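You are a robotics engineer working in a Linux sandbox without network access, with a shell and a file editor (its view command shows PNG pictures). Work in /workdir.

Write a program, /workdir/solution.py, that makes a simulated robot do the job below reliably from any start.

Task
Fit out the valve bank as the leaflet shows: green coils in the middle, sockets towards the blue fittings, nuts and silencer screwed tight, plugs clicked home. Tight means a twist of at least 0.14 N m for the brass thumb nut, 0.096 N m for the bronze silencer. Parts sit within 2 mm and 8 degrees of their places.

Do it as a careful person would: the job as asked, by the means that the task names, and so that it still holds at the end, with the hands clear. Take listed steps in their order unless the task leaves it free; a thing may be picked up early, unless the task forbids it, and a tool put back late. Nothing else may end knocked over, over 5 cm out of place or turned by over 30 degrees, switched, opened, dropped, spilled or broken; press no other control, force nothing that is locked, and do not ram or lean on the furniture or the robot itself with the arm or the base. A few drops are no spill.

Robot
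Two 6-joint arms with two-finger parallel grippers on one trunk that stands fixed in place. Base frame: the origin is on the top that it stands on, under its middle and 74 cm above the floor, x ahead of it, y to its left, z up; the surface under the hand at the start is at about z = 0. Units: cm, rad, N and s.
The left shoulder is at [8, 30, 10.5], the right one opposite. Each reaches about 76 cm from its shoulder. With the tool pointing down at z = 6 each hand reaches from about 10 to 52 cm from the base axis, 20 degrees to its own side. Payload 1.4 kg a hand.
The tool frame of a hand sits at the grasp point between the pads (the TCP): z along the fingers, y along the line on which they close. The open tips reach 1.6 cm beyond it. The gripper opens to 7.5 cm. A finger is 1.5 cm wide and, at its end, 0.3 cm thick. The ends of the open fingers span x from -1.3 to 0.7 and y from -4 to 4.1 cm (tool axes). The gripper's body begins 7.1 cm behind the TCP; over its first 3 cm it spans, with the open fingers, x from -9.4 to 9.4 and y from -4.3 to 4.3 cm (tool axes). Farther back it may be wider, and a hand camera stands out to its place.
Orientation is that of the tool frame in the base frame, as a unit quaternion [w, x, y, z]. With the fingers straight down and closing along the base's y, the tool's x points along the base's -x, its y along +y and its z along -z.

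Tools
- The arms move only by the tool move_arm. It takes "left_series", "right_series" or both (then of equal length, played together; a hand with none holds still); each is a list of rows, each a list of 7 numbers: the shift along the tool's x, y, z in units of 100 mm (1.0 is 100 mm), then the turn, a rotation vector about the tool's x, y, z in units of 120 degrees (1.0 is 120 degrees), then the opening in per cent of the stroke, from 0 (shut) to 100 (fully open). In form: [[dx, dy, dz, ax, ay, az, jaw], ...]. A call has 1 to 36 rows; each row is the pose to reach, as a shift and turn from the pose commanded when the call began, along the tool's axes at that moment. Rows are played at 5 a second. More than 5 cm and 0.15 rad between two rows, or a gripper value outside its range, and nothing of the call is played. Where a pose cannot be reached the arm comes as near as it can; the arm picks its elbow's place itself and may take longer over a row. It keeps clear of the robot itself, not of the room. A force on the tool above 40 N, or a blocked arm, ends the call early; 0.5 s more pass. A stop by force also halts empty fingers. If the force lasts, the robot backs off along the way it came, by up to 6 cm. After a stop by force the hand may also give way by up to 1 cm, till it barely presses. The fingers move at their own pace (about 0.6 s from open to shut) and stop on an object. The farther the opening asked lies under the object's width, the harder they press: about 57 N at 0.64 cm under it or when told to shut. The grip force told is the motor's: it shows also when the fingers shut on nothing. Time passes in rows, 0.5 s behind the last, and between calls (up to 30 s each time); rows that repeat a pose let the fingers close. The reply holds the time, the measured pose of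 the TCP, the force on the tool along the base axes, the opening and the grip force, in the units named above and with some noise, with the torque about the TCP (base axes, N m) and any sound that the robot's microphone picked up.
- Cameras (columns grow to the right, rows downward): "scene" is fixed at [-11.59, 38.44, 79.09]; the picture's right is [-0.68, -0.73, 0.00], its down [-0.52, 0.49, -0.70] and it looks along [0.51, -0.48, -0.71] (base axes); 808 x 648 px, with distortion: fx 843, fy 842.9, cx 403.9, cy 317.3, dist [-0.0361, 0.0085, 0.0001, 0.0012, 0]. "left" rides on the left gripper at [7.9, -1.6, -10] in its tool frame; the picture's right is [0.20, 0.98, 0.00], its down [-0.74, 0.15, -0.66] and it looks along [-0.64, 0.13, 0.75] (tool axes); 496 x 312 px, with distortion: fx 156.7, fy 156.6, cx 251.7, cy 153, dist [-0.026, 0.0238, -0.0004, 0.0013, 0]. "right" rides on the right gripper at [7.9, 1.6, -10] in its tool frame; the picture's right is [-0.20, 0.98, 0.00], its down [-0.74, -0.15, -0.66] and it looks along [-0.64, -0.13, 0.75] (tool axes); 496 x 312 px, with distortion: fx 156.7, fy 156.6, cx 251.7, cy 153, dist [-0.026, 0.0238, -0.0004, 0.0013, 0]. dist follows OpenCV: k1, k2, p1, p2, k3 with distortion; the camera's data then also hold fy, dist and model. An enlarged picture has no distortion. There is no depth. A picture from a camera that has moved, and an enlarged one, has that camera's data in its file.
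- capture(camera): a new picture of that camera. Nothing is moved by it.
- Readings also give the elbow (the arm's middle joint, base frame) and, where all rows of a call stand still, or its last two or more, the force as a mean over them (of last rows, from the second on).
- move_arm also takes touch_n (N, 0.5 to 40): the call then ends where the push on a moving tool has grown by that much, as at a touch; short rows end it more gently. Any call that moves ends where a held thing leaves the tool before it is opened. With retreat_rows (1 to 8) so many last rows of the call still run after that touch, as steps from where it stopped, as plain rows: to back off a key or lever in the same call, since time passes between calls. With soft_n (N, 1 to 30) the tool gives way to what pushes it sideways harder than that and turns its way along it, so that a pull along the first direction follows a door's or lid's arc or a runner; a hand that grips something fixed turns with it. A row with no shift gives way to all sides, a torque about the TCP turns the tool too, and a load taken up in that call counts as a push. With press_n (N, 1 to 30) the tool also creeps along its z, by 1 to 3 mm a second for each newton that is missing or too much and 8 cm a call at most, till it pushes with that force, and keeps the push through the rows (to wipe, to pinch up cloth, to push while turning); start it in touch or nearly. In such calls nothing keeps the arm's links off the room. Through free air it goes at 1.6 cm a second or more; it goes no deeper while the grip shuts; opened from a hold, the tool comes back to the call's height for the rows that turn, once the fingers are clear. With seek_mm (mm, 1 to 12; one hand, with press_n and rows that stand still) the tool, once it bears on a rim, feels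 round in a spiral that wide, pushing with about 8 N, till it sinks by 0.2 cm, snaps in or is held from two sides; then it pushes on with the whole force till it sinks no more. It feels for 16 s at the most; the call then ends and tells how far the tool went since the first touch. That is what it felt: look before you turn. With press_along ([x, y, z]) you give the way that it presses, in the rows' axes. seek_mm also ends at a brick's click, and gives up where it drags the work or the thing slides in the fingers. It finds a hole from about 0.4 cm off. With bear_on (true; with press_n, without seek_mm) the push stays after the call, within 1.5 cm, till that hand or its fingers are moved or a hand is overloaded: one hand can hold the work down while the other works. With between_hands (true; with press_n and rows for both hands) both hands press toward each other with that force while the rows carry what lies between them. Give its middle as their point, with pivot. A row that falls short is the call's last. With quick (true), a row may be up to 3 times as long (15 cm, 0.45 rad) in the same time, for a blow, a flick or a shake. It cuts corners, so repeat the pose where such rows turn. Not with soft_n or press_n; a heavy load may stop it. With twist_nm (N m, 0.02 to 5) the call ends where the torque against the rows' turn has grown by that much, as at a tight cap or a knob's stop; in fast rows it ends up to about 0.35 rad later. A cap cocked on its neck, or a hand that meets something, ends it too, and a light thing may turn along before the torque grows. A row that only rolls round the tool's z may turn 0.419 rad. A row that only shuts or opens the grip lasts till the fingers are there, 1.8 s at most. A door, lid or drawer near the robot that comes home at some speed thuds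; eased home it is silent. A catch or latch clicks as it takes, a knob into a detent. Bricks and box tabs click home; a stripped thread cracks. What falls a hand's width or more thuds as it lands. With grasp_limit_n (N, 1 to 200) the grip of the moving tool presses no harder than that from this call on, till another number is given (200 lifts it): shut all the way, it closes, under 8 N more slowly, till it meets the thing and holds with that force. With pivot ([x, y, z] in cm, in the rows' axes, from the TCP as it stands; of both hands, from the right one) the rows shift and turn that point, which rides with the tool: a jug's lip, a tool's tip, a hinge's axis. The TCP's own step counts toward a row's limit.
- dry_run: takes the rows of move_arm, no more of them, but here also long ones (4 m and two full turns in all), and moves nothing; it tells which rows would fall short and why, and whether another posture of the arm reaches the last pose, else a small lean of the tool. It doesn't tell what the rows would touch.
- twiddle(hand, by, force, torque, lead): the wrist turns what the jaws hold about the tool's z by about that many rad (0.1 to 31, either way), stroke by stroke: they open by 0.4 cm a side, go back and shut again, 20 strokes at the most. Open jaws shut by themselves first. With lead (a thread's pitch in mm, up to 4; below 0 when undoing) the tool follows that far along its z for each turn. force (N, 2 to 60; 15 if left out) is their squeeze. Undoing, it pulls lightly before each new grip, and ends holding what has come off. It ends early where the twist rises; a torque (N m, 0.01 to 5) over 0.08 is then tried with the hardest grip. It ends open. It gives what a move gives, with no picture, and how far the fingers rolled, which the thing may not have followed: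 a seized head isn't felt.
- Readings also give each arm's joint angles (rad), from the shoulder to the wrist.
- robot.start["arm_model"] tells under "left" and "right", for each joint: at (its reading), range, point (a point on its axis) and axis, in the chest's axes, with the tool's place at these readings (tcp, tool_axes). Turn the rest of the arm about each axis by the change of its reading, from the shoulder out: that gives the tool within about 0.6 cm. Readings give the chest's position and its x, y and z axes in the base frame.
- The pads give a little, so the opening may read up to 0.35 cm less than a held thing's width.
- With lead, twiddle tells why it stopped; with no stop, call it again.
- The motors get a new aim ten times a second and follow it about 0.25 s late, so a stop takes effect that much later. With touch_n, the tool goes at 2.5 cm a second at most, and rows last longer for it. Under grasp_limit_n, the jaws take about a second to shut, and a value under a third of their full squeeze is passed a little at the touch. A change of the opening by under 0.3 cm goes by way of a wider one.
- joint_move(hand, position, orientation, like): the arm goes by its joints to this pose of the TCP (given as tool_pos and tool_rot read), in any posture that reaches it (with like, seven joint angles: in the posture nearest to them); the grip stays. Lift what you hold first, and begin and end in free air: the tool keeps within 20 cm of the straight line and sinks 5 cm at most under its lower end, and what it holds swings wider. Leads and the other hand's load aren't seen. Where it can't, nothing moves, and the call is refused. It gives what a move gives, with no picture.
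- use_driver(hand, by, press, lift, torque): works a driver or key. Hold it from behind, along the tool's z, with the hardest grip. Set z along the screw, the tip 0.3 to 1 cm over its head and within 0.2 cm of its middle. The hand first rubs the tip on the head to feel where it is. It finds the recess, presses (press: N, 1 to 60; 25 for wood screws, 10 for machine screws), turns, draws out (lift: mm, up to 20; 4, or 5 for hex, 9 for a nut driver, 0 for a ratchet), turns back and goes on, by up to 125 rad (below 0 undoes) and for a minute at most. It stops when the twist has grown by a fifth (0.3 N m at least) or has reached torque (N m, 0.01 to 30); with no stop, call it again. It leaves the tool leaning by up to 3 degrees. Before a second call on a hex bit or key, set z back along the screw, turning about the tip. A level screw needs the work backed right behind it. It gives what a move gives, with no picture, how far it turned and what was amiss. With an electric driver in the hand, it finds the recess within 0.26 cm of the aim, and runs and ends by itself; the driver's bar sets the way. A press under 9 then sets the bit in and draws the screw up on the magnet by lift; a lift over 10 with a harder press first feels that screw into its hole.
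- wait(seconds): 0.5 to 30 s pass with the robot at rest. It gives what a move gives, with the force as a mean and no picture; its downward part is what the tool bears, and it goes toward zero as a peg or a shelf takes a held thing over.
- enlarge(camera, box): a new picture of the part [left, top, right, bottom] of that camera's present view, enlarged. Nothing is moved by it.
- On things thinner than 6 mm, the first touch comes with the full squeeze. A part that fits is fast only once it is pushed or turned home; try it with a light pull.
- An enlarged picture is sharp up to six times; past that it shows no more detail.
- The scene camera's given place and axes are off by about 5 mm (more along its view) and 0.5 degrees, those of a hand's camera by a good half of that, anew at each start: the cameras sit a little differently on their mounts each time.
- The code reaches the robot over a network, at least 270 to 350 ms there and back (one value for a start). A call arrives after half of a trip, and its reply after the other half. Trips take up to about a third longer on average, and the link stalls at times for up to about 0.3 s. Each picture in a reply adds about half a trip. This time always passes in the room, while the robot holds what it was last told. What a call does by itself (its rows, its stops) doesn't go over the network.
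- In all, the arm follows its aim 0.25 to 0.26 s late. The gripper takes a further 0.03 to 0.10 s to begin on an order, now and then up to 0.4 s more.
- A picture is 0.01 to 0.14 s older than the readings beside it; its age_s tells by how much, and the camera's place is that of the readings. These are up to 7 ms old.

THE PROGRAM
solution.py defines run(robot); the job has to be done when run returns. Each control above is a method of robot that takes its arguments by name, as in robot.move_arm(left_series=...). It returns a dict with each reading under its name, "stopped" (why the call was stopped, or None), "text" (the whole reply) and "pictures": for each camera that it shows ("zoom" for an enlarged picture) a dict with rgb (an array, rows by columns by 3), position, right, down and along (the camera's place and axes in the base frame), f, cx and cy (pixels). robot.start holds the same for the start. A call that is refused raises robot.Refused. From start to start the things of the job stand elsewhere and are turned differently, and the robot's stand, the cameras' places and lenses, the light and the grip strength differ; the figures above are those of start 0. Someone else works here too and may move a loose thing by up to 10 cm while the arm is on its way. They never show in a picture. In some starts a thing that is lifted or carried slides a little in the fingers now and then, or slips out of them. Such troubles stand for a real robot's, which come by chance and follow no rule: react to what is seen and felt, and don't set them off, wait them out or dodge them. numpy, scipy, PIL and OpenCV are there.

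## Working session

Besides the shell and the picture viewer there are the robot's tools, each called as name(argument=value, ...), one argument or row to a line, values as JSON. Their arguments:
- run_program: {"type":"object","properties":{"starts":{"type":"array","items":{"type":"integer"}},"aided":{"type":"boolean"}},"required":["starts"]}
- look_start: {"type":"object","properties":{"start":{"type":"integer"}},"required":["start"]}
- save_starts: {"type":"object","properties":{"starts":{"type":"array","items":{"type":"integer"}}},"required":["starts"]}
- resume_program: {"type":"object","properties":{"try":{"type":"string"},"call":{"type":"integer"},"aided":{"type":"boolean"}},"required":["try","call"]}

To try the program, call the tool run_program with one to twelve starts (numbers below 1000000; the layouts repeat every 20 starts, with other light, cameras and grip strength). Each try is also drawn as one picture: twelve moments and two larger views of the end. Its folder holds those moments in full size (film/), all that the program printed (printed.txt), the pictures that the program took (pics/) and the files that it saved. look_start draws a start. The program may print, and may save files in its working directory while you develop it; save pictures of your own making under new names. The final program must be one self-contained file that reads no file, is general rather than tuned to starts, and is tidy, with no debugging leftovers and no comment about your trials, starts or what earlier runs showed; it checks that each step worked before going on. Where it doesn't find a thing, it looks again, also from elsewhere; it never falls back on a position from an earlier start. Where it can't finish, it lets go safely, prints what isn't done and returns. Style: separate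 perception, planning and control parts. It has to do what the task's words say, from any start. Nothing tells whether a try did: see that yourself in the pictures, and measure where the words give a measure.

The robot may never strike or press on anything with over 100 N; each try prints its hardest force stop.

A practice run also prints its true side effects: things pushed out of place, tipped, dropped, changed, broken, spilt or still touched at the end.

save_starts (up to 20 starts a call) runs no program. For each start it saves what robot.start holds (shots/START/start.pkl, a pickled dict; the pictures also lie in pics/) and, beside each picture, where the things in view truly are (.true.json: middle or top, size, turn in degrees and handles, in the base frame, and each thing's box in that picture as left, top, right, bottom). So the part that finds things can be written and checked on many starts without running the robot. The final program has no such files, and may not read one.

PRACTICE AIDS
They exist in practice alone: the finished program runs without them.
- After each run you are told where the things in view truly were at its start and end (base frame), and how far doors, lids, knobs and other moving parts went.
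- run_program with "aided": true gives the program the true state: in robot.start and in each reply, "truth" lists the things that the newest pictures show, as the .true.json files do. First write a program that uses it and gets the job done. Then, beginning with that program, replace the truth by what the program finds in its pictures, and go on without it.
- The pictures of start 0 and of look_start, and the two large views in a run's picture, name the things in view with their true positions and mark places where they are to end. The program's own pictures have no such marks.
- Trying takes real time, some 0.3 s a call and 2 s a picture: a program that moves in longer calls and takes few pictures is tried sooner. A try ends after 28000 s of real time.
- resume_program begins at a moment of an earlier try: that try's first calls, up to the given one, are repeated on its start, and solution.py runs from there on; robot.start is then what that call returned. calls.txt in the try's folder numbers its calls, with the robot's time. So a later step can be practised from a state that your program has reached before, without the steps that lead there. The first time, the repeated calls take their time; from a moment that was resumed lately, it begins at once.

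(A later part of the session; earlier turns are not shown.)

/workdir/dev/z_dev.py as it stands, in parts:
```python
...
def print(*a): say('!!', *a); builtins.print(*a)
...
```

View /workdir/v/a.png

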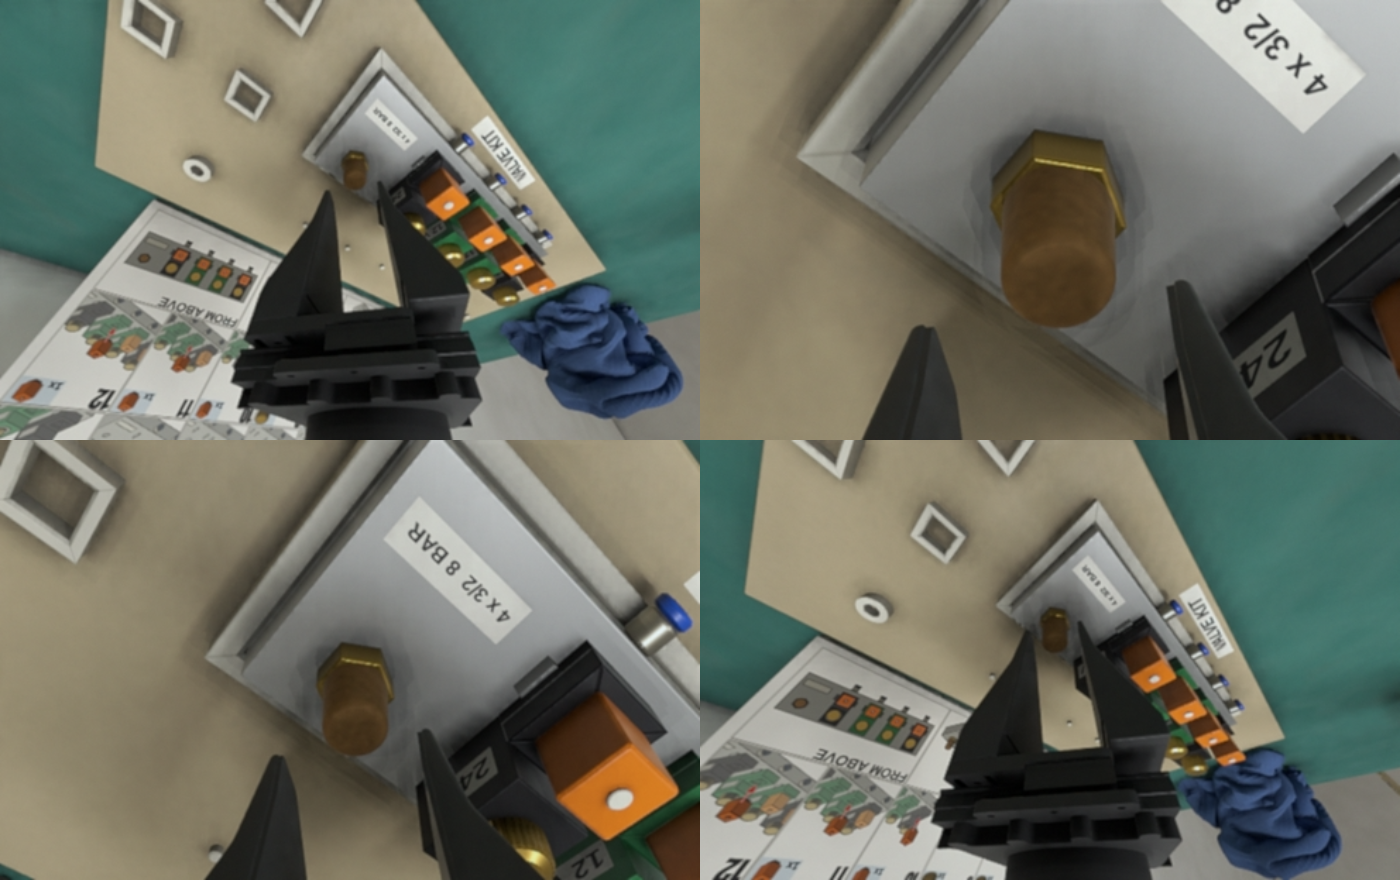

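run_program(
  starts=[110,111,112,113,114,115,116,117,118,119],
  aided=false,
)

```text
start 110: the program ran to its end; ended at 1678 s after 823 calls; force stops 0; side effects: none; picture: runs/033_start110/film.png
truly, at the start (base frame, cm): black valve coil middle [29.9, 11.0, 3.0], turned -90.0 degrees; green valve coil middle [26.1, 17.5, 3.0], turned 104.0 degrees; green valve coil middle [45.0, 11.3, 3.0], turned -173.0 degrees; black valve coil middle [41.4, 17.5, 3.0], turned -90.0 degrees; brass thumb nut middle [52.0, 17.2, 0.7], turned 162.0 degrees; brass thumb nut middle [31.0, -24.8, 2.2], turned 168.0 degrees; brass thumb nut middle [37.3, -3.0, 2.2], turned 145.0 degrees; brass thumb nut middle [37.9, -25.0, 2.2], turned 9.0 degrees; orange indicator plug middle [41.7, -15.4, 3.2], turned -24.0 degrees; orange indicator plug middle [22.1, -38.6, 1.1], turned -34.0 degrees; orange indicator plug middle [44.6, -33.9, 3.2], turned -73.0 degrees; orange indicator plug middle [33.4, -39.2, 1.3], turned 97.0 degrees; bronze silencer middle [48.7, -26.8, 3.3], turned -30.0 degrees; blue work shirt middle [32.5, 38.8, 4.4], its own corners (two of the hem, then the upper outer ends) [[23.3, 38.0, 0.3], [33.6, 40.5, 0.2], [24.5, 26.4, 1.2], [25.8, 44.7, 0.1]], the middle of its top edge [43.4, 35.6, 0.5], 12% lying open; valve board middle [35.9, -7.5, 1.4], turned -90.0 degrees; grey work shirt middle [33.8, -52.1, 4.6], its own corners (two of the hem, then the upper outer ends) [[43.3, -56.3, 0.2], [40.4, -54.5, 0.2], [43.5, -48.1, 3.1], [43.3, -49.5, 0.4]], the middle of its top edge [28.0, -49.9, 8.0], 12% lying open
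truly, at the end (base frame, cm): black valve coil middle [30.6, 2.9, 5.5], turned -91.0 degrees; green valve coil middle [30.6, -7.5, 5.5], turned -91.0 degrees; green valve coil middle [30.6, -2.3, 5.5], turned -91.0 degrees; black valve coil middle [30.6, -12.7, 5.5], turned -90.0 degrees; brass thumb nut middle [32.1, 2.9, 7.7], turned -32.0 degrees; brass thumb nut middle [32.1, -12.7, 7.7], turned 160.0 degrees; brass thumb nut middle [32.1, -7.5, 7.7], turned -125.0 degrees; brass thumb nut middle [32.1, -2.3, 7.7], turned -33.0 degrees; orange indicator plug middle [28.8, 2.9, 6.4], turned -90.0 degrees; orange indicator plug middle [28.8, -7.5, 6.3], turned 90.0 degrees; orange indicator plug middle [28.9, -2.3, 6.3], turned 180.0 degrees; orange indicator plug middle [28.8, -12.7, 6.4], turned -180.0 degrees; bronze silencer middle [32.0, -18.1, 5.0], turned -164.0 degrees; blue work shirt middle [32.6, 38.8, 4.4], its own corners (two of the hem, then the upper outer ends) [[23.3, 38.0, 0.3], [33.6, 40.5, 0.2], [24.5, 26.4, 1.2], [25.8, 44.7, 0.1]], the middle of its top edge [43.4, 35.6, 0.5], 12% lying open; grey work shirt middle [33.7, -52.1, 4.6], its own corners (two of the hem, then the upper outer ends) [[43.3, -56.3, 0.2], [40.4, -54.5, 0.2], [43.5, -47.8, 3.4], [43.3, -49.5, 0.4]], the middle of its top edge [27.7, -49.9, 7.8], 12% lying open; valve manifold middle [29.7, -7.5, 4.8], turned -90.0 degrees
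plug 3: the right arm did not get there: it fell short
plug 4: the plug has moved in the fingers
The valve bank is fitted out.

start 111: the program ran to its end; ended at 1567 s after 775 calls; force stops 0; side effects: none; picture: runs/033_start111/film.png
truly, at the start (base frame, cm): black valve coil middle [29.9, 21.0, 3.0], turned -90.0 degrees; green valve coil middle [29.9, 27.5, 3.0], turned -90.0 degrees; green valve coil middle [47.3, 10.8, 3.0], turned -22.0 degrees; black valve coil middle [48.1, 28.0, 3.0], turned -110.0 degrees; brass thumb nut middle [19.7, -7.8, 0.7], turned -95.0 degrees; brass thumb nut middle [40.1, 15.7, 2.2], turned -22.0 degrees; brass thumb nut middle [34.0, -27.1, 0.7], turned 104.0 degrees; brass thumb nut middle [19.7, -17.8, 0.7], turned 88.0 degrees; orange indicator plug middle [23.6, -17.0, 3.2], turned 57.0 degrees; orange indicator plug middle [45.1, -12.9, 3.2], turned 129.0 degrees; orange indicator plug middle [40.2, 4.2, 3.2], turned 124.0 degrees; orange indicator plug middle [47.7, -27.4, 1.1], turned 7.0 degrees; bronze silencer middle [44.7, -3.0, 3.3], turned 3.0 degrees; grey work shirt middle [33.8, -42.1, 4.6], its own corners (two of the hem, then the upper outer ends) [[43.3, -46.3, 0.2], [40.4, -44.5, 0.2], [43.5, -38.2, 3.1], [43.3, -39.4, 0.4]], the middle of its top edge [28.0, -39.9, 8.0], 12% lying open; blue work shirt middle [32.6, 48.8, 4.4], its own corners (two of the hem, then the upper outer ends) [[23.3, 48.0, 0.3], [33.6, 50.5, 0.2], [24.5, 36.4, 1.2], [25.8, 54.7, 0.1]], the middle of its top edge [43.4, 45.6, 0.5], 12% lying open; valve board middle [35.9, 2.5, 1.4], turned -90.0 degrees
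truly, at the end (base frame, cm): black valve coil middle [30.6, 12.9, 5.5], turned -90.0 degrees; green valve coil middle [30.6, 7.6, 5.5], turned -90.0 degrees; green valve coil middle [30.6, 2.5, 5.5], turned -91.0 degrees; black valve coil middle [30.6, -2.7, 5.5], turned -91.0 degrees; brass thumb nut middle [32.1, 12.9, 7.7], turned -150.0 degrees; brass thumb nut middle [32.1, 7.7, 7.7], turned -64.0 degrees; brass thumb nut middle [32.1, -2.7, 7.7], turned -174.0 degrees; brass thumb nut middle [32.1, 2.5, 7.7], turned -94.0 degrees; orange indicator plug middle [28.8, 2.5, 6.4], turned 0.0 degrees; orange indicator plug middle [28.9, 7.6, 6.3], turned -180.0 degrees; orange indicator plug middle [28.8, 12.9, 6.4], turned -91.0 degrees; orange indicator plug middle [28.8, -2.7, 6.4], turned -90.0 degrees; bronze silencer middle [32.1, -8.1, 5.0], turned -149.0 degrees; grey work shirt middle [33.7, -42.1, 4.5], its own corners (two of the hem, then the upper outer ends) [[43.3, -46.3, 0.2], [40.4, -44.5, 0.2], [43.5, -37.8, 3.4], [43.3, -39.5, 0.4]], the middle of its top edge [27.5, -39.8, 7.7], 13% lying open; blue work shirt middle [32.6, 48.8, 4.4], its own corners (two of the hem, then the upper outer ends) [[23.3, 48.0, 0.3], [33.6, 50.5, 0.2], [24.5, 36.4, 1.2], [25.8, 54.7, 0.1]], the middle of its top edge [43.4, 45.6, 0.5], 12% lying open; valve manifold middle [29.7, 2.5, 4.8], turned -90.0 degrees
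nut 4: the nut is not in the hand as it should be
plug 4: the plug is not in the hand as it should be
The valve bank is fitted out.

start 112: the program ran to its end; ended at 1672 s after 821 calls; force stops 0; side effects: none; picture: runs/033_start112/film.png
truly, at the start (base frame, cm): black valve coil middle [24.9, 16.0, 3.0], turned -90.0 degrees; green valve coil middle [21.4, 23.6, 3.0], turned 92.0 degrees; green valve coil middle [41.9, 13.6, 3.0], turned 173.0 degrees; black valve coil middle [36.4, 22.5, 3.0], turned -90.0 degrees; brass thumb nut middle [43.5, 5.0, 2.2], turned -151.0 degrees; brass thumb nut middle [43.6, -14.6, 2.2], turned -61.0 degrees; brass thumb nut middle [40.9, -5.9, 2.2], turned 44.0 degrees; brass thumb nut middle [33.6, -10.8, 2.2], turned 28.0 degrees; orange indicator plug middle [45.6, -23.9, 1.7], turned -3.0 degrees; orange indicator plug middle [15.2, -19.1, 1.1], turned 1.0 degrees; orange indicator plug middle [16.4, -31.4, 1.7], turned -107.0 degrees; orange indicator plug middle [34.3, -25.7, 3.2], turned 30.0 degrees; bronze silencer middle [33.6, 3.0, 3.3], turned -7.0 degrees; blue work shirt middle [27.6, 43.8, 4.4], its own corners (two of the hem, then the upper outer ends) [[18.3, 43.0, 0.3], [28.6, 45.5, 0.2], [19.5, 31.4, 1.2], [20.8, 49.7, 0.1]], the middle of its top edge [38.4, 40.6, 0.5], 12% lying open; grey work shirt middle [28.8, -47.1, 4.6], its own corners (two of the hem, then the upper outer ends) [[38.3, -51.3, 0.2], [35.4, -49.5, 0.2], [38.5, -43.2, 3.1], [38.3, -44.4, 0.4]], the middle of its top edge [23.0, -44.9, 8.0], 12% lying open; valve board middle [30.9, -2.5, 1.4], turned -90.0 degrees
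truly, at the end (base frame, cm): black valve coil middle [25.6, 7.9, 5.5], turned -90.0 degrees; green valve coil middle [25.6, -2.5, 5.5], turned -90.0 degrees; green valve coil middle [25.6, 2.7, 5.5], turned -89.0 degrees; black valve coil middle [25.6, -7.7, 5.5], turned -90.0 degrees; brass thumb nut middle [27.1, 7.9, 7.7], turned -61.0 degrees; brass thumb nut middle [27.1, -7.7, 7.7], turned -120.0 degrees; brass thumb nut middle [27.1, -2.5, 7.7], turned -20.0 degrees; brass thumb nut middle [27.1, 2.7, 7.7], turned -13.0 degrees; orange indicator plug middle [23.9, 2.7, 6.3], turned 1.0 degrees; orange indicator plug middle [23.9, -2.5, 6.4], turned -90.0 degrees; orange indicator plug middle [23.8, -7.7, 6.4], turned -179.0 degrees; orange indicator plug middle [23.9, 7.9, 6.4], turned 1.0 degrees; bronze silencer middle [27.1, -13.1, 5.0], turned 45.0 degrees; blue work shirt middle [27.6, 43.8, 4.4], its own corners (two of the hem, then the upper outer ends) [[18.3, 43.0, 0.3], [28.6, 45.5, 0.2], [19.5, 31.4, 1.2], [20.8, 49.7, 0.1]], the middle of its top edge [38.4, 40.6, 0.5], 12% lying open; grey work shirt middle [28.7, -47.1, 4.6], its own corners (two of the hem, then the upper outer ends) [[38.3, -51.3, 0.2], [35.4, -49.5, 0.2], [38.4, -43.1, 3.2], [38.3, -44.5, 0.4]], the middle of its top edge [22.8, -44.9, 7.5], 13% lying open; valve manifold middle [24.7, -2.5, 4.8], turned -90.0 degrees
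coil 4: the black coil is not where it was
nut 2: the nut is not where it was
The valve bank is fitted out.

start 113: the program ran to its end; ended at 1521 s after 751 calls; force stops 0; side effects: none; picture: runs/033_start113/film.png
truly, at the start (base frame, cm): black valve coil middle [24.9, 21.0, 3.0], turned -90.0 degrees; green valve coil middle [24.9, 27.5, 3.0], turned -90.0 degrees; green valve coil middle [36.4, 21.0, 3.0], turned -90.0 degrees; black valve coil middle [34.2, 27.5, 3.0], turned -173.0 degrees; brass thumb nut middle [41.2, 13.8, 2.2], turned 34.0 degrees; brass thumb nut middle [33.4, -1.3, 2.2], turned 57.0 degrees; brass thumb nut middle [40.9, -5.1, 2.2], turned 178.0 degrees; brass thumb nut middle [34.8, -22.9, 2.2], turned 156.0 degrees; orange indicator plug middle [22.1, -27.7, 1.7], turned -3.0 degrees; orange indicator plug middle [39.2, -27.6, 1.1], turned -173.0 degrees; orange indicator plug middle [38.4, -1.4, 3.2], turned -178.0 degrees; bronze silencer middle [36.2, -27.5, 1.8], turned 125.0 degrees; grey work shirt middle [28.8, -42.1, 4.6], its own corners (two of the hem, then the upper outer ends) [[38.3, -46.3, 0.2], [35.4, -44.5, 0.2], [38.5, -38.2, 3.1], [38.3, -39.4, 0.4]], the middle of its top edge [23.0, -39.9, 8.0], 12% lying open; blue work shirt middle [27.6, 48.8, 4.4], its own corners (two of the hem, then the upper outer ends) [[18.3, 48.0, 0.3], [28.6, 50.5, 0.2], [19.5, 36.4, 1.2], [20.8, 54.7, 0.1]], the middle of its top edge [38.4, 45.6, 0.5], 12% lying open; valve board middle [30.9, 2.5, 1.4], turned -90.0 degrees; valve manifold middle [24.7, 2.5, 4.8], turned -90.0 degrees
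truly, at the end (base frame, cm): black valve coil middle [25.7, 12.9, 5.5], turned -90.0 degrees; green valve coil middle [25.6, 7.7, 5.5], turned -90.0 degrees; green valve coil middle [25.6, 2.5, 5.5], turned -89.0 degrees; black valve coil middle [25.6, -2.7, 5.5], turned -91.0 degrees; brass thumb nut middle [27.1, 12.9, 7.7], turned 152.0 degrees; brass thumb nut middle [27.1, 7.7, 7.7], turned 31.0 degrees; brass thumb nut middle [27.1, -2.7, 7.7], turned -121.0 degrees; brass thumb nut middle [27.1, 2.5, 7.7], turned 15.0 degrees; orange indicator plug middle [23.9, 7.7, 6.3], turned 91.0 degrees; orange indicator plug middle [23.9, 2.4, 6.3], turned 180.0 degrees; orange indicator plug middle [23.9, -2.7, 6.4], turned 1.0 degrees; orange indicator plug middle [24.0, 12.9, 6.3], turned -91.0 degrees; bronze silencer middle [27.1, -8.1, 5.0], turned 92.0 degrees; grey work shirt middle [28.8, -42.1, 4.6], its own corners (two of the hem, then the upper outer ends) [[38.3, -46.3, 0.2], [35.4, -44.5, 0.2], [38.5, -38.2, 3.1], [38.3, -39.4, 0.4]], the middle of its top edge [23.0, -39.9, 8.0], 12% lying open; blue work shirt middle [27.6, 48.8, 4.4], its own corners (two of the hem, then the upper outer ends) [[18.3, 48.0, 0.3], [28.6, 50.5, 0.2], [19.5, 36.4, 1.2], [20.8, 54.7, 0.1]], the middle of its top edge [38.4, 45.6, 0.5], 12% lying open; valve manifold middle [24.7, 2.5, 4.8], turned -90.0 degrees
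The valve bank is fitted out.

start 114: the program ran to its end; ended at 1608 s after 786 calls; force stops 0; side effects: none; picture: runs/033_start114/film.png
truly, at the start (base frame, cm): black valve coil middle [29.9, 21.0, 3.0], turned -90.0 degrees; green valve coil middle [29.9, 27.5, 3.0], turned -90.0 degrees; green valve coil middle [41.4, 21.0, 3.0], turned -90.0 degrees; black valve coil middle [40.1, 27.0, 3.0], turned -125.0 degrees; brass thumb nut middle [48.6, 1.9, 2.2], turned -28.0 degrees; brass thumb nut middle [40.8, -14.3, 2.2], turned 105.0 degrees; brass thumb nut middle [42.5, -23.5, 2.2], turned -7.0 degrees; brass thumb nut middle [46.3, -16.9, 2.2], turned -154.0 degrees; orange indicator plug middle [44.3, -3.9, 3.2], turned 36.0 degrees; orange indicator plug middle [48.3, -8.9, 3.2], turned 92.0 degrees; orange indicator plug middle [36.0, -18.7, 3.2], turned 77.0 degrees; orange indicator plug middle [36.7, -14.4, 3.2], turned 18.0 degrees; bronze silencer middle [38.1, 8.1, 3.3], turned -123.0 degrees; grey work shirt middle [33.8, -42.1, 4.6], its own corners (two of the hem, then the upper outer ends) [[43.3, -46.3, 0.2], [40.4, -44.5, 0.2], [43.5, -38.2, 3.1], [43.3, -39.4, 0.4]], the middle of its top edge [28.0, -39.9, 8.0], 12% lying open; blue work shirt middle [32.6, 48.8, 4.4], its own corners (two of the hem, then the upper outer ends) [[23.3, 48.0, 0.3], [33.6, 50.5, 0.2], [24.5, 36.4, 1.2], [25.8, 54.7, 0.1]], the middle of its top edge [43.4, 45.6, 0.5], 12% lying open; valve board middle [35.9, 2.5, 1.4], turned -90.0 degrees
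truly, at the end (base frame, cm): black valve coil middle [30.6, 12.9, 5.5], turned -91.0 degrees; green valve coil middle [30.5, 7.7, 5.5], turned -90.0 degrees; green valve coil middle [30.6, 2.4, 5.5], turned -90.0 degrees; black valve coil middle [30.6, -2.7, 5.5], turned -90.0 degrees; brass thumb nut middle [32.1, -2.7, 7.7], turned -71.0 degrees; brass thumb nut middle [32.1, 2.5, 7.7], turned 92.0 degrees; brass thumb nut middle [32.1, 12.9, 7.7], turned 65.0 degrees; brass thumb nut middle [32.1, 7.7, 7.7], turned -171.0 degrees; orange indicator plug middle [28.8, -2.7, 6.3], turned 88.0 degrees; orange indicator plug middle [28.8, 7.7, 6.3], turned 1.0 degrees; orange indicator plug middle [28.8, 12.9, 6.4], turned 179.0 degrees; orange indicator plug middle [28.8, 2.4, 6.4], turned -90.0 degrees; bronze silencer middle [32.1, -8.1, 5.0], turned 167.0 degrees; grey work shirt middle [33.8, -42.1, 4.6], its own corners (two of the hem, then the upper outer ends) [[43.3, -46.3, 0.2], [40.4, -44.5, 0.2], [43.5, -38.2, 3.1], [43.3, -39.4, 0.4]], the middle of its top edge [28.0, -39.9, 8.0], 12% lying open; blue work shirt middle [32.6, 48.8, 4.4], its own corners (two of the hem, then the upper outer ends) [[23.3, 48.0, 0.3], [33.6, 50.5, 0.2], [24.5, 36.4, 1.2], [25.8, 54.7, 0.1]], the middle of its top edge [43.4, 45.6, 0.5], 12% lying open; valve manifold middle [29.7, 2.5, 4.8], turned -90.0 degrees
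The valve bank is fitted out.

start 115: the program ran to its end; ended at 1898 s after 899 calls; force stops 0; side effects: none; picture: runs/033_start115/film.png
truly, at the start (base frame, cm): black valve coil middle [24.9, 26.0, 3.0], turned -90.0 degrees; green valve coil middle [20.0, 34.0, 3.0], turned -48.0 degrees; green valve coil middle [36.4, 26.0, 3.0], turned -90.0 degrees; black valve coil middle [34.8, 32.3, 3.0], turned 33.0 degrees; brass thumb nut middle [33.3, 1.0, 2.2], turned -98.0 degrees; brass thumb nut middle [46.0, 1.9, 1.1], turned 92.0 degrees; brass thumb nut middle [43.6, -8.4, 2.2], turned -32.0 degrees; brass thumb nut middle [35.8, -3.7, 2.2], turned 87.0 degrees; orange indicator plug middle [26.6, -23.9, 1.5], turned -176.0 degrees; orange indicator plug middle [29.8, -8.0, 3.2], turned 176.0 degrees; orange indicator plug middle [43.7, -19.8, 3.2], turned -31.0 degrees; orange indicator plug middle [14.1, -12.5, 1.1], turned 174.0 degrees; bronze silencer middle [40.8, -13.3, 3.3], turned 37.0 degrees; grey work shirt middle [28.7, -37.1, 4.6], its own corners (two of the hem, then the upper outer ends) [[38.3, -41.3, 0.2], [35.4, -39.5, 0.2], [38.5, -33.2, 3.1], [38.3, -34.4, 0.4]], the middle of its top edge [22.8, -34.8, 7.8], 12% lying open; valve board middle [30.9, 7.5, 1.4], turned -90.0 degrees; valve leaflet middle [58.1, 8.4, 13.3], turned -89.0 degrees
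truly, at the end (base frame, cm): black valve coil middle [25.6, 2.3, 5.5], turned -90.0 degrees; green valve coil middle [25.6, 7.5, 5.5], turned -90.0 degrees; green valve coil middle [25.7, 12.7, 5.5], turned -90.0 degrees; black valve coil middle [25.7, 17.9, 5.5], turned -91.0 degrees; brass thumb nut middle [27.1, 12.7, 7.7], turned -160.0 degrees; brass thumb nut middle [27.1, 2.3, 7.7], turned -138.0 degrees; brass thumb nut middle [27.1, 7.5, 7.7], turned 42.0 degrees; brass thumb nut middle [27.1, 17.9, 7.7], turned -156.0 degrees; orange indicator plug middle [23.9, 2.3, 6.4], turned -91.0 degrees; orange indicator plug middle [23.9, 17.9, 6.3], turned -90.0 degrees; orange indicator plug middle [23.9, 12.7, 6.4], turned -90.0 degrees; orange indicator plug middle [23.9, 7.5, 6.3], turned 180.0 degrees; bronze silencer middle [27.1, -3.1, 5.0], turned -16.0 degrees; grey work shirt middle [28.5, -37.0, 4.4], its own corners (two of the hem, then the upper outer ends) [[38.3, -41.3, 0.2], [35.4, -39.5, 0.2], [39.3, -29.1, 2.8], [38.3, -34.5, 0.4]], the middle of its top edge [21.7, -35.0, 6.3], 13% lying open; blue work shirt middle [27.6, 53.8, 4.4], its own corners (two of the hem, then the upper outer ends) [[18.3, 53.0, 0.3], [28.6, 55.5, 0.2], [19.5, 41.4, 1.2], [20.8, 59.7, 0.1]], the middle of its top edge [38.4, 50.6, 0.5], 12% lying open; valve manifold middle [24.8, 7.5, 4.8], turned -90.0 degrees
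plug 2: the plug is not where it was
plug 4: the right arm did not get there: it fell short
plug 4: the plug is not where it was
The valve bank is fitted out.

start 116: the program ran to its end; ended at 1637 s after 828 calls; force stops 0; side effects: none; picture: runs/033_start116/film.png
truly, at the start (base frame, cm): black valve coil middle [24.9, 26.0, 3.0], turned -90.0 degrees; green valve coil middle [24.9, 32.5, 3.0], turned -90.0 degrees; green valve coil middle [36.4, 26.0, 3.0], turned -90.0 degrees; black valve coil middle [36.4, 33.9, 3.0], turned 140.0 degrees; brass thumb nut middle [35.0, 3.7, 2.2], turned 70.0 degrees; brass thumb nut middle [45.2, -6.4, 1.2], turned 164.0 degrees; brass thumb nut middle [26.2, -9.4, 2.2], turned 24.0 degrees; brass thumb nut middle [22.6, -22.2, 0.7], turned -166.0 degrees; orange indicator plug middle [41.7, -14.6, 3.2], turned 38.0 degrees; orange indicator plug middle [21.5, -14.5, 3.2], turned -54.0 degrees; orange indicator plug middle [33.2, -2.2, 3.2], turned 92.0 degrees; orange indicator plug middle [38.8, -19.2, 3.2], turned -146.0 degrees; bronze silencer middle [17.6, -21.2, 1.8], turned -97.0 degrees; grey work shirt middle [28.8, -37.1, 4.6], its own corners (two of the hem, then the upper outer ends) [[38.3, -41.3, 0.2], [35.4, -39.5, 0.2], [38.5, -33.2, 3.1], [38.3, -34.4, 0.4]], the middle of its top edge [23.0, -34.9, 8.0], 12% lying open; valve board middle [30.9, 7.5, 1.4], turned -90.0 degrees; valve manifold middle [24.7, 7.5, 4.8], turned -90.0 degrees
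truly, at the end (base frame, cm): black valve coil middle [25.6, 17.9, 5.5], turned -90.0 degrees; green valve coil middle [25.6, 12.7, 5.5], turned -90.0 degrees; green valve coil middle [25.6, 7.5, 5.5], turned -90.0 degrees; black valve coil middle [25.6, 2.3, 5.5], turned -90.0 degrees; brass thumb nut middle [27.1, 17.9, 7.7], turned -50.0 degrees; brass thumb nut middle [27.1, 2.3, 7.7], turned -128.0 degrees; brass thumb nut middle [27.1, 12.7, 7.7], turned 3.0 degrees; brass thumb nut middle [27.1, 7.5, 7.7], turned 139.0 degrees; orange indicator plug middle [23.8, 7.4, 6.4], turned -89.0 degrees; orange indicator plug middle [23.9, 12.7, 6.4], turned -91.0 degrees; orange indicator plug middle [23.9, 17.9, 6.3], turned 90.0 degrees; orange indicator plug middle [23.9, 2.3, 6.3], turned 180.0 degrees; bronze silencer middle [27.1, -3.1, 5.0], turned -90.0 degrees; grey work shirt middle [28.8, -37.1, 4.6], its own corners (two of the hem, then the upper outer ends) [[38.3, -41.3, 0.2], [35.4, -39.5, 0.2], [38.5, -33.2, 3.1], [38.3, -34.4, 0.4]], the middle of its top edge [23.0, -34.9, 8.0], 12% lying open; blue work shirt middle [27.6, 53.8, 4.4], its own corners (two of the hem, then the upper outer ends) [[18.3, 53.0, 0.3], [28.6, 55.5, 0.2], [19.5, 41.4, 1.2], [20.8, 59.7, 0.1]], the middle of its top edge [38.4, 50.6, 0.5], 12% lying open; valve manifold middle [24.7, 7.5, 4.8], turned -90.0 degrees
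coil 4: the left arm did not get there: stopped in row 8 (left hand): the held thing left the tool; the commanded pose is now the measured one
nut 4: the left arm did not get there: stopped in row 7 (left hand): the held thing left the tool; the commanded pose is now the measured one
nut 4: the right arm did not get there: it fell short
The valve bank is fitted out.

start 117: the program ran to its end; ended at 1629 s after 830 calls; force stops 0; side effects: none; picture: runs/033_start117/film.png
truly, at the start (base frame, cm): black valve coil middle [24.9, 16.0, 3.0], turned -90.0 degrees; green valve coil middle [23.1, 23.7, 3.0], turned -55.0 degrees; green valve coil middle [39.5, 13.3, 3.0], turned 131.0 degrees; black valve coil middle [36.4, 22.5, 3.0], turned -90.0 degrees; brass thumb nut middle [33.5, -12.9, 2.2], turned 58.0 degrees; brass thumb nut middle [41.0, -25.8, 2.2], turned 79.0 degrees; brass thumb nut middle [26.1, -23.6, 2.2], turned -113.0 degrees; orange indicator plug middle [15.1, -26.4, 1.1], turned -90.0 degrees; orange indicator plug middle [33.4, -22.1, 3.2], turned -78.0 degrees; orange indicator plug middle [28.9, -18.0, 3.2], turned -76.0 degrees; bronze silencer middle [46.7, -18.9, 0.9], turned -177.0 degrees; blue work shirt middle [27.6, 43.8, 4.4], its own corners (two of the hem, then the upper outer ends) [[18.3, 43.0, 0.3], [28.6, 45.5, 0.2], [19.5, 31.4, 1.2], [20.8, 49.7, 0.1]], the middle of its top edge [38.4, 40.6, 0.5], 12% lying open; grey work shirt middle [28.8, -47.1, 4.6], its own corners (two of the hem, then the upper outer ends) [[38.3, -51.3, 0.2], [35.4, -49.5, 0.2], [38.5, -43.2, 3.1], [38.3, -44.4, 0.4]], the middle of its top edge [23.0, -44.9, 8.0], 12% lying open; valve board middle [30.9, -2.5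, 1.4], turned -90.0 degrees; valve leaflet middle [58.6, -3.7, 13.3], turned -90.0 degrees; valve manifold middle [24.7, -2.5, 4.8], turned -90.0 degrees
truly, at the end (base frame, cm): green valve coil middle [25.6, -2.5, 5.5], turned -90.0 degrees; green valve coil middle [25.6, 2.7, 5.5], turned -89.0 degrees; black valve coil middle [25.6, -7.7, 5.5], turned -90.0 degrees; brass thumb nut middle [27.1, -2.5, 7.7], turned 72.0 degrees; brass thumb nut middle [27.1, 2.7, 7.7], turned -55.0 degrees; brass thumb nut middle [27.1, -7.7, 7.7], turned -144.0 degrees; orange indicator plug middle [23.8, -7.7, 6.3], turned -90.0 degrees; orange indicator plug middle [23.9, -2.5, 6.3], turned -90.0 degrees; bronze silencer middle [27.1, -13.1, 5.0], turned 149.0 degrees; blue work shirt middle [27.6, 43.8, 4.4], its own corners (two of the hem, then the upper outer ends) [[18.3, 43.0, 0.3], [28.6, 45.5, 0.2], [19.5, 31.4, 1.2], [20.8, 49.7, 0.1]], the middle of its top edge [38.4, 40.6, 0.5], 12% lying open; grey work shirt middle [28.8, -47.1, 4.6], its own corners (two of the hem, then the upper outer ends) [[38.3, -51.3, 0.2], [35.4, -49.5, 0.2], [38.5, -43.4, 2.8], [38.3, -44.5, 0.4]], the middle of its top edge [22.9, -44.9, 7.9], 12% lying open; valve manifold middle [24.7, -2.5, 4.8], turned -90.0 degrees; valve board middle [30.9, -2.5, 1.4], turned -90.0 degrees
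plug 1: the plug is not where it was
plug 4: the left arm did not get there: it fell short
The valve bank is fitted out.

start 118: the program ran to its end; ended at 1769 s after 884 calls; force stops 0; side effects: none; picture: runs/033_start118/film.png
truly, at the start (base frame, cm): black valve coil middle [26.0, 19.5, 3.0], turned -73.0 degrees; green valve coil middle [29.9, 27.5, 3.0], turned -90.0 degrees; green valve coil middle [41.4, 21.0, 3.0], turned -90.0 degrees; black valve coil middle [41.4, 27.5, 3.0], turned -90.0 degrees; brass thumb nut middle [46.6, -7.5, 2.2], turned -54.0 degrees; brass thumb nut middle [38.1, -5.4, 2.2], turned 1.0 degrees; brass thumb nut middle [40.5, -15.2, 2.2], turned -93.0 degrees; brass thumb nut middle [33.5, -14.0, 2.2], turned 177.0 degrees; orange indicator plug middle [35.1, -19.7, 3.2], turned 29.0 degrees; orange indicator plug middle [19.1, -16.4, 1.1], turned 84.0 degrees; orange indicator plug middle [19.7, -26.9, 1.1], turned -125.0 degrees; orange indicator plug middle [46.6, -22.0, 3.2], turned -166.0 degrees; bronze silencer middle [41.6, -20.9, 3.3], turned 93.0 degrees; grey work shirt middle [33.8, -42.1, 4.6], its own corners (two of the hem, then the upper outer ends) [[43.3, -46.3, 0.2], [40.4, -44.5, 0.2], [43.5, -38.2, 3.1], [43.3, -39.4, 0.4]], the middle of its top edge [28.0, -39.9, 8.0], 12% lying open; blue work shirt middle [32.6, 48.8, 4.4], its own corners (two of the hem, then the upper outer ends) [[23.3, 48.0, 0.3], [33.6, 50.5, 0.2], [24.5, 36.4, 1.2], [25.8, 54.7, 0.1]], the middle of its top edge [43.4, 45.6, 0.5], 12% lying open; valve board middle [35.9, 2.5, 1.4], turned -90.0 degrees
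truly, at the end (base frame, cm): black valve coil middle [30.6, -2.7, 5.5], turned -90.0 degrees; green valve coil middle [30.6, 7.7, 5.5], turned -90.0 degrees; green valve coil middle [30.6, 2.5, 5.5], turned -90.0 degrees; black valve coil middle [30.7, 12.9, 5.5], turned -90.0 degrees; brass thumb nut middle [32.1, 7.7, 7.7], turned 114.0 degrees; brass thumb nut middle [32.1, 12.9, 7.7], turned -45.0 degrees; brass thumb nut middle [32.1, 2.5, 7.7], turned 108.0 degrees; brass thumb nut middle [32.1, -2.7, 7.7], turned -112.0 degrees; orange indicator plug middle [28.9, 7.7, 6.3], turned -89.0 degrees; orange indicator plug middle [28.8, 2.5, 6.4], turned -90.0 degrees; orange indicator plug middle [28.8, -2.7, 6.3], turned -1.0 degrees; orange indicator plug middle [28.9, 12.9, 6.4], turned 179.0 degrees; bronze silencer middle [32.0, -8.1, 5.0], turned 92.0 degrees; grey work shirt middle [33.8, -42.1, 4.6], its own corners (two of the hem, then the upper outer ends) [[43.3, -46.3, 0.2], [40.4, -44.5, 0.2], [43.5, -38.2, 3.1], [43.3, -39.4, 0.4]], the middle of its top edge [28.0, -39.9, 8.0], 12% lying open; blue work shirt middle [32.6, 48.8, 4.4], its own corners (two of the hem, then the upper outer ends) [[23.3, 48.0, 0.3], [33.6, 50.5, 0.2], [24.5, 36.4, 1.2], [25.8, 54.7, 0.1]], the middle of its top edge [43.4, 45.6, 0.5], 12% lying open; valve manifold middle [29.7, 2.5, 4.8], turned -90.0 degrees
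The valve bank is fitted out.

start 119: the program ran to its end; ended at 1596 s after 802 calls; force stops 0; side effects: none; picture: runs/033_start119/film.png
truly, at the start (base frame, cm): black valve coil middle [29.9, 21.0, 3.0], turned -90.0 degrees; green valve coil middle [29.9, 27.5, 3.0], turned -90.0 degrees; green valve coil middle [41.4, 21.0, 3.0], turned -90.0 degrees; black valve coil middle [40.0, 27.4, 3.0], turned -155.0 degrees; brass thumb nut middle [48.8, 28.4, 2.2], turned 81.0 degrees; brass thumb nut middle [44.8, -10.9, 2.2], turned -67.0 degrees; brass thumb nut middle [21.1, -12.1, 0.7], turned 31.0 degrees; brass thumb nut middle [37.2, 15.0, 2.2], turned 107.0 degrees; orange indicator plug middle [33.4, -19.8, 3.2], turned 134.0 degrees; orange indicator plug middle [46.1, -17.1, 3.2], turned -169.0 degrees; orange indicator plug middle [51.4, -12.0, 1.3], turned -168.0 degrees; orange indicator plug middle [20.2, -19.1, 1.1], turned 94.0 degrees; bronze silencer middle [39.4, -10.5, 3.3], turned 131.0 degrees; grey work shirt middle [33.8, -42.1, 4.6], its own corners (two of the hem, then the upper outer ends) [[43.3, -46.3, 0.2], [40.4, -44.5, 0.2], [43.5, -38.2, 3.1], [43.3, -39.4, 0.4]], the middle of its top edge [28.0, -39.9, 8.0], 12% lying open; blue work shirt middle [32.6, 48.8, 4.4], its own corners (two of the hem, then the upper outer ends) [[23.3, 48.0, 0.3], [33.6, 50.5, 0.2], [24.5, 36.4, 1.2], [25.8, 54.7, 0.1]], the middle of its top edge [43.4, 45.6, 0.5], 12% lying open; valve board middle [35.9, 2.5, 1.4], turned -90.0 degrees
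truly, at the end (base frame, cm): black valve coil middle [30.7, 12.9, 5.5], turned -90.0 degrees; green valve coil middle [30.7, 7.7, 5.5], turned -90.0 degrees; green valve coil middle [30.6, 2.5, 5.5], turned -89.0 degrees; black valve coil middle [30.6, -2.7, 5.5], turned -90.0 degrees; brass thumb nut middle [32.1, 12.9, 7.7], turned 81.0 degrees; brass thumb nut middle [32.1, 2.5, 7.7], turned -67.0 degrees; brass thumb nut middle [32.1, -2.7, 7.7], turned 20.0 degrees; brass thumb nut middle [32.1, 7.7, 7.7], turned 82.0 degrees; orange indicator plug middle [28.9, -2.7, 6.3], turned 180.0 degrees; orange indicator plug middle [28.8, 2.5, 6.3], turned 90.0 degrees; bronze silencer middle [32.1, -8.1, 5.0], turned -59.0 degrees; grey work shirt middle [33.8, -42.1, 4.6], its own corners (two of the hem, then the upper outer ends) [[43.3, -46.3, 0.2], [40.4, -44.5, 0.2], [43.5, -38.2, 3.1], [43.3, -39.4, 0.4]], the middle of its top edge [28.0, -39.9, 8.0], 12% lying open; blue work shirt middle [32.6, 48.8, 4.4], its own corners (two of the hem, then the upper outer ends) [[23.3, 48.0, 0.3], [33.6, 50.5, 0.2], [24.5, 36.4, 1.2], [25.8, 54.7, 0.1]], the middle of its top edge [43.4, 45.6, 0.5], 12% lying open; valve manifold middle [29.7, 2.5, 4.8], turned -90.0 degrees
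silencer: the silencer is not in the hand as it should be
silencer: the right arm did not get there: stopped in row 14 (right hand): the held thing left the tool; the commanded pose is now the measured one
The valve bank is fitted out.
```

```bash
cd /workdir; cmp solution.py runs/033_start117/solution.py && echo same; python3 - <<'E'
import cv2,numpy as np,glob
rows=[]
for s in (117,119):
    fs=sorted(glob.glob(f'runs/033_start{s}/pics/*_zoom.png'),key=lambda f:int(f.split('/')[-1].split('_')[0]))
    print(fs[-6:])
    ims=[cv2.resize(cv2.imread(f),(800,503),interpolation=cv2.INTER_CUBIC) for f in (fs[-3],fs[-5])]
    for i in ims: cv2.putText(i,str(s),(5,25),0,.9,(0,0,255),2)
    rows.append(np.hstack(ims))
cv2.imwrite('v/a.png',np.vstack(rows))
E
```

```text
same
['runs/033_start117/pics/873_zoom.png', 'runs/033_start117/pics/879_zoom.png', 'runs/033_start117/pics/885_zoom.png', 'runs/033_start117/pics/891_zoom.png', 'runs/033_start117/pics/892_zoom.png', 'runs/033_start117/pics/893_zoom.png']
['runs/033_start119/pics/844_zoom.png', 'runs/033_start119/pics/849_zoom.png', 'runs/033_start119/pics/855_zoom.png', 'runs/033_start119/pics/862_zoom.png', 'runs/033_start119/pics/863_zoom.png', 'runs/033_start119/pics/864_zoom.png']
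```

View /workdir/v/a.png

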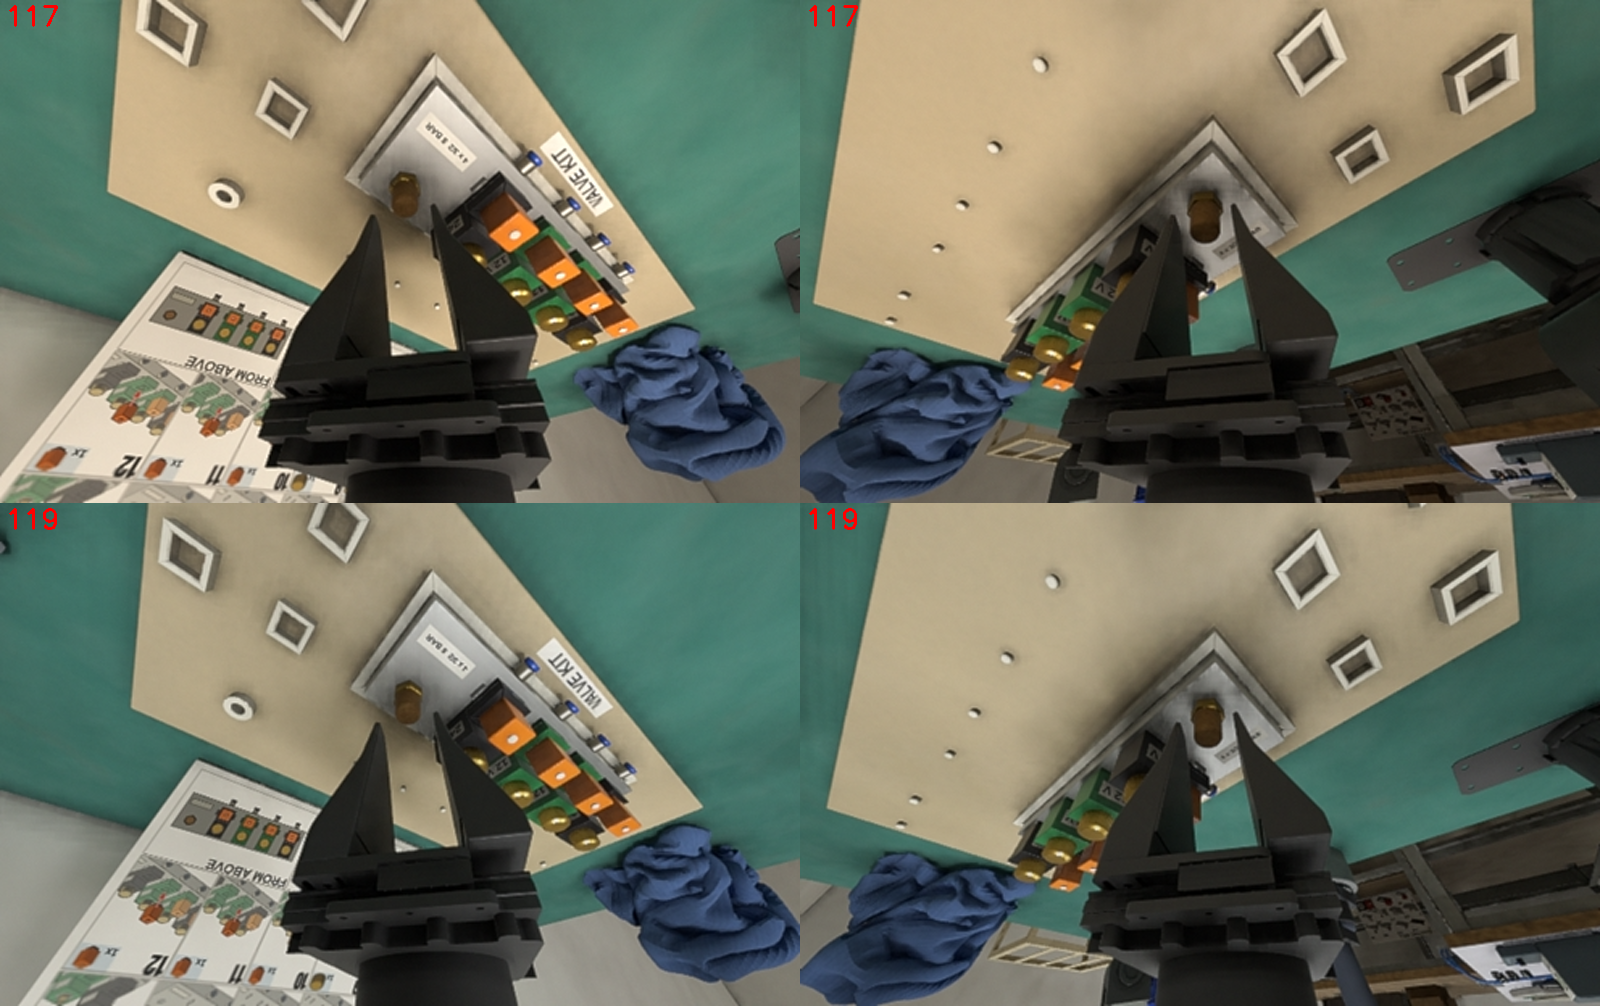

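```bash
cd /workdir; for s in 110 115 116 117; do echo "== $s"; awk '{k=$4=="move_arm"?"m":$4=="enlarge"?"e":$4=="joint_move"?"J":"?"; if(NR%100==1) printf "\n%4d %7s ", $1,$2; printf "%s",k}' runs/033_start$s/calls.txt; echo; done; head -3 runs/033_start110/calls.txt; ls runs/033_start110/pics | head -12; cat runs/033_start110/pics/$(ls runs/033_start110/pics | grep json | sed -n 20p)
```

```text
== 110

   1     0.2 eJJmmeeeeeeeeeemeeeeemememmeeeeemeeeeeeemememmeemmmmmmemeeemmmmmmmmeeemmeeemeemmmmemeeemmmmmmmmeeemJ
 101   185.8 eeemmeeemeemmmmmemeeemmmeeemmmmmmmmeeemmeeemeemmmmemeeemmmeeemmmmmmmmeeemmeeemeemmmmemeeemmmmeeemmmm
 201   361.3 memmmmemmmmemmmmemmmmemmmmemmmmemmmmemmmmemmmmemmJmmemmJmmeeemmeemmmmemeeemmmmeeemJeeemmmmmeeemmmmme
 301   592.1 mmmmemmmmemmmmemmmmemmmmemmmmemmmmemmmmemmmmemmJmmemmJmmeeemeemmmmmmemeeemmmmeeemmmmmemmmmemmmmemmmm
 401   828.1 emmmmemmmmemmmmemmmmemmmmemmmmemmJmmemmJmmeeemeemmmmemeeemmmmeeemJeeemmmmmemmmmemmmmemmmmemmmmemmmme
 501  1071.6 mmmmemmmmemmmmemmJmmemmJmmeeemeemmmmemeeemeeemmeeemJeeemmeeemeemmmmemeeemmmeeemmmmeeemJeeemmeeemeeme
 601  1259.9 emmmmJmmeemeemmmmmmemeeemeeemmmmeemmmmemeeemeeemmmmmmeemmmmemeeemmmeeemmmmeeemJeeemmeeemeemmmmemeeem
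 701  1440.8 mmmmeemmmmemeeemeeemeemeeemmmmmeemmmmmmemeeemeeemmeeemJeeemmeeemeemmmmemeeemmmmeeemmmmmemmmmemmmmemm
 801  1634.5 mmemmmmemmJmmemmJmmeeem
== 115

   1     0.2 eJJmmeeeeeeeeeemeeeeeeeemememmeeeeeemeeeemememmeemmmmmmemeeemmmmmmmmeeemmeeemeemmmmmmemeeemmmmmmmmee
 101   183.1 emmeeemeemmmmmemeeemmmmmmmmeeemmeeemeemmmmmmemeeemmmmmmmmeeemmeeemeemmmmemeeemmmeeemmmmmemmmmemmmmem
 201   376.1 mmmemmmmemmmmemmmmemmmmemmmmemmJmmemmJmmeeemeemmmmemeeemmmmeeemmmmmemmmmemmmmemmmmemmmmemmmmemmmmemm
 301   614.0 mmemmmmemmmmemmJmmemmJmmeeemmeemmmmmmemeeemmmmmmmmeemmmmmmemeeemmmmeeemmmmmemmmmemmmmemmmmemmmmemmmm
 401   843.5 emmmmemmmmemmmmemmmmemmJmmemmJmmeeemeemmmmmmemeeemmmmmmmeemmmmmmemeeemmmmmeemmmmemeeemmmmeeemmmmmemm
 501  1066.3 mmemmmmemmmmemmmmemmmmemmmmemmmmemmmmemmmmemmJmmemmJmmeeemeemmmmmmemeeemmmeeemmmmeeemJeeemmeeemmeeme
 601  1288.7 emmeemeemmmmmmemeeemmmmeemmmmmmemeeemmmeeemmmmmmmmeemmmmemeeemeeemeeemJeeemmeeemmeemmmmmemeeemmmmeem
 701  1489.8 mmmemeeemmmmmeemmmmemeeemmmeeemeeemJeeemmeeemmeemmmmJmmeemeemmeemeemeemmmmemeeemeeemmmmeemmmmemeeemm
 801  1691.0 mmmmeemmmemeeemmmeeemmmmeeemJmJmmeeemmeemmmmmmemeeemmmmeeemmmmmemmmmemmmmemmmmemmmmemmJmmemmJmmeeem
== 116

   1     0.2 eJJmmeeeeeeeeeeemeeeemememmeeeeeeeemeeeeemememmeemmmmemeeemmmmmmmmeeemmeeemeemmmmemeeemmmmmmmmeeemme
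 101   161.9 eemeemmmmmmemeeemmmmmmmmeeemmeeemeemmmmemJmmeemeemmmmmmemeeemmeeemmmmeemmmmemeeemmmmmmmmeeemmeeemeem
 201   331.4 mmmmmemeeemmmmeeemmmmmemmmmemmmmemmmmemmmmemmmmemmmmemmmmemmmmemmJmmemmJmmeeemeemmmmemeeemmmmeeemmmm
 301   546.8 memmmmemmmmemmmmemmmmemmmmemmmmemmmmemmmmemmmmemmJmmemmJmmeeemmeemmmmemeeemmmmmmmmeemmmmemeeemmmmeee
 401   776.1 mmmmmemmmmemmmmemmmmemmmmemmmmemmmmemmmmemmmmemmmmemmJmmemmJmmeeemeemmeemmmmmmemeeemmmeeemmmmmmmeemm
 501  1003.8 mmemeeemmmeeemmmmmmmmeemmmmJmmeemmeemmJmmeemeemmmmmmemeeemmeeemmmmmemmmmemmmmemmmmemmmmemmmmemmmmemm
 601  1221.8 mmemmmmemmmmemmmmemmJmmemmJmmeeemmeemmmmmmemeeemmmmeeemJeeemmeeemeemmmmemeeemmmeeemeeemJeeemmeeemmee
 701  1400.0 mmmmmemeeemmmeeemmmeeemmmmeeemJeeemmeeemeemmmmemeeemmmmeeemJeeemmeeemeemmmmemeeemmmmeeemmmmmemmmmemm
 801  1577.9 mmemmmmemmmmemmJmmemmJmmeeem
== 117

   1     0.2 eJJmmeeeeeeeeeemeeeeeeememeemmeeeeeemeeeemememmeemmmmemeeemmmmmmmmeeemmeeemeemmmmemeeemmmmmmmmeeemme
 101   163.6 eemeemmmmmmemeeemmmmmmmmeeemmeeemeemmmmmmemeeemmmmmmmmeeemJeeemmeeemeemmmmemeeemmmmeeemmmmmemmmmemmm
 201   345.8 memmmmemmmmemmmmemmmmemmmmemmmmemmmmemmJmmemmJmmeeemmeemmmmmemeeemmmeeemJeeemmmmmeeemJeeemmmmmemmmme
 301   576.3 mmmmemmmmemmmmemmmmemmmmemmmmemmmmemmmmemmmmemmJmmemmJmmeeemeemmmmemeeemmmmeeemmmmmemmmmemmmmemmmmem
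 401   791.5 mmmemmmmemmmmemmmmemmmmemmmmemmJmmemmJmmeeemeemmmmmmemeeemmmmeeemmmmmemmmmemmmmemmmmemmmmemmmmemmmme
 501  1005.5 mmmmemmmmemmmmemmJmmemmJmmeeemeemmeemeemmmmemeeemmmmeeemJeeemmeeemeemmmmemeeemmmmeeemJeeemmeeemeemmm
 601  1189.1 memeeemeeemmmmeemmmmemeeemmmmmeemmmmemeeemmmmeeemJeeemmeeemeemmeemmmmJmmeemmeemmmmemeeemmmmmeemmmmem
 701  1376.1 eeemmmmmeemmmmemeeemmmmeeemJeeemmeeemeemmmmemeeemmmmmeemmmmemeeemmmmmeemmmmmmemeeemmmmeeemmmmmemmmme
 801  1565.3 mmmmemmmmemmmmemmJmmemmJmmeeem
1 0.2 s enlarge
2 1.8 s joint_move
3 2.8 s joint_move
000_left.json
000_left.png
000_right.json
000_right.png
000_scene.json
000_scene.png
001_zoom.json
001_zoom.png
008_zoom.json
008_zoom.png
009_zoom.json
009_zoom.png
{"position": [28.43, 17.98, 28.14], "right": [-0.2141, 0.9713, -0.1039], "down": [0.6568, 0.2219, 0.7207], "along": [0.723, 0.0861, -0.6854], "f": 156.0, "cx": 251.4, "cy": 152.7, "age_s": 0.108}
```

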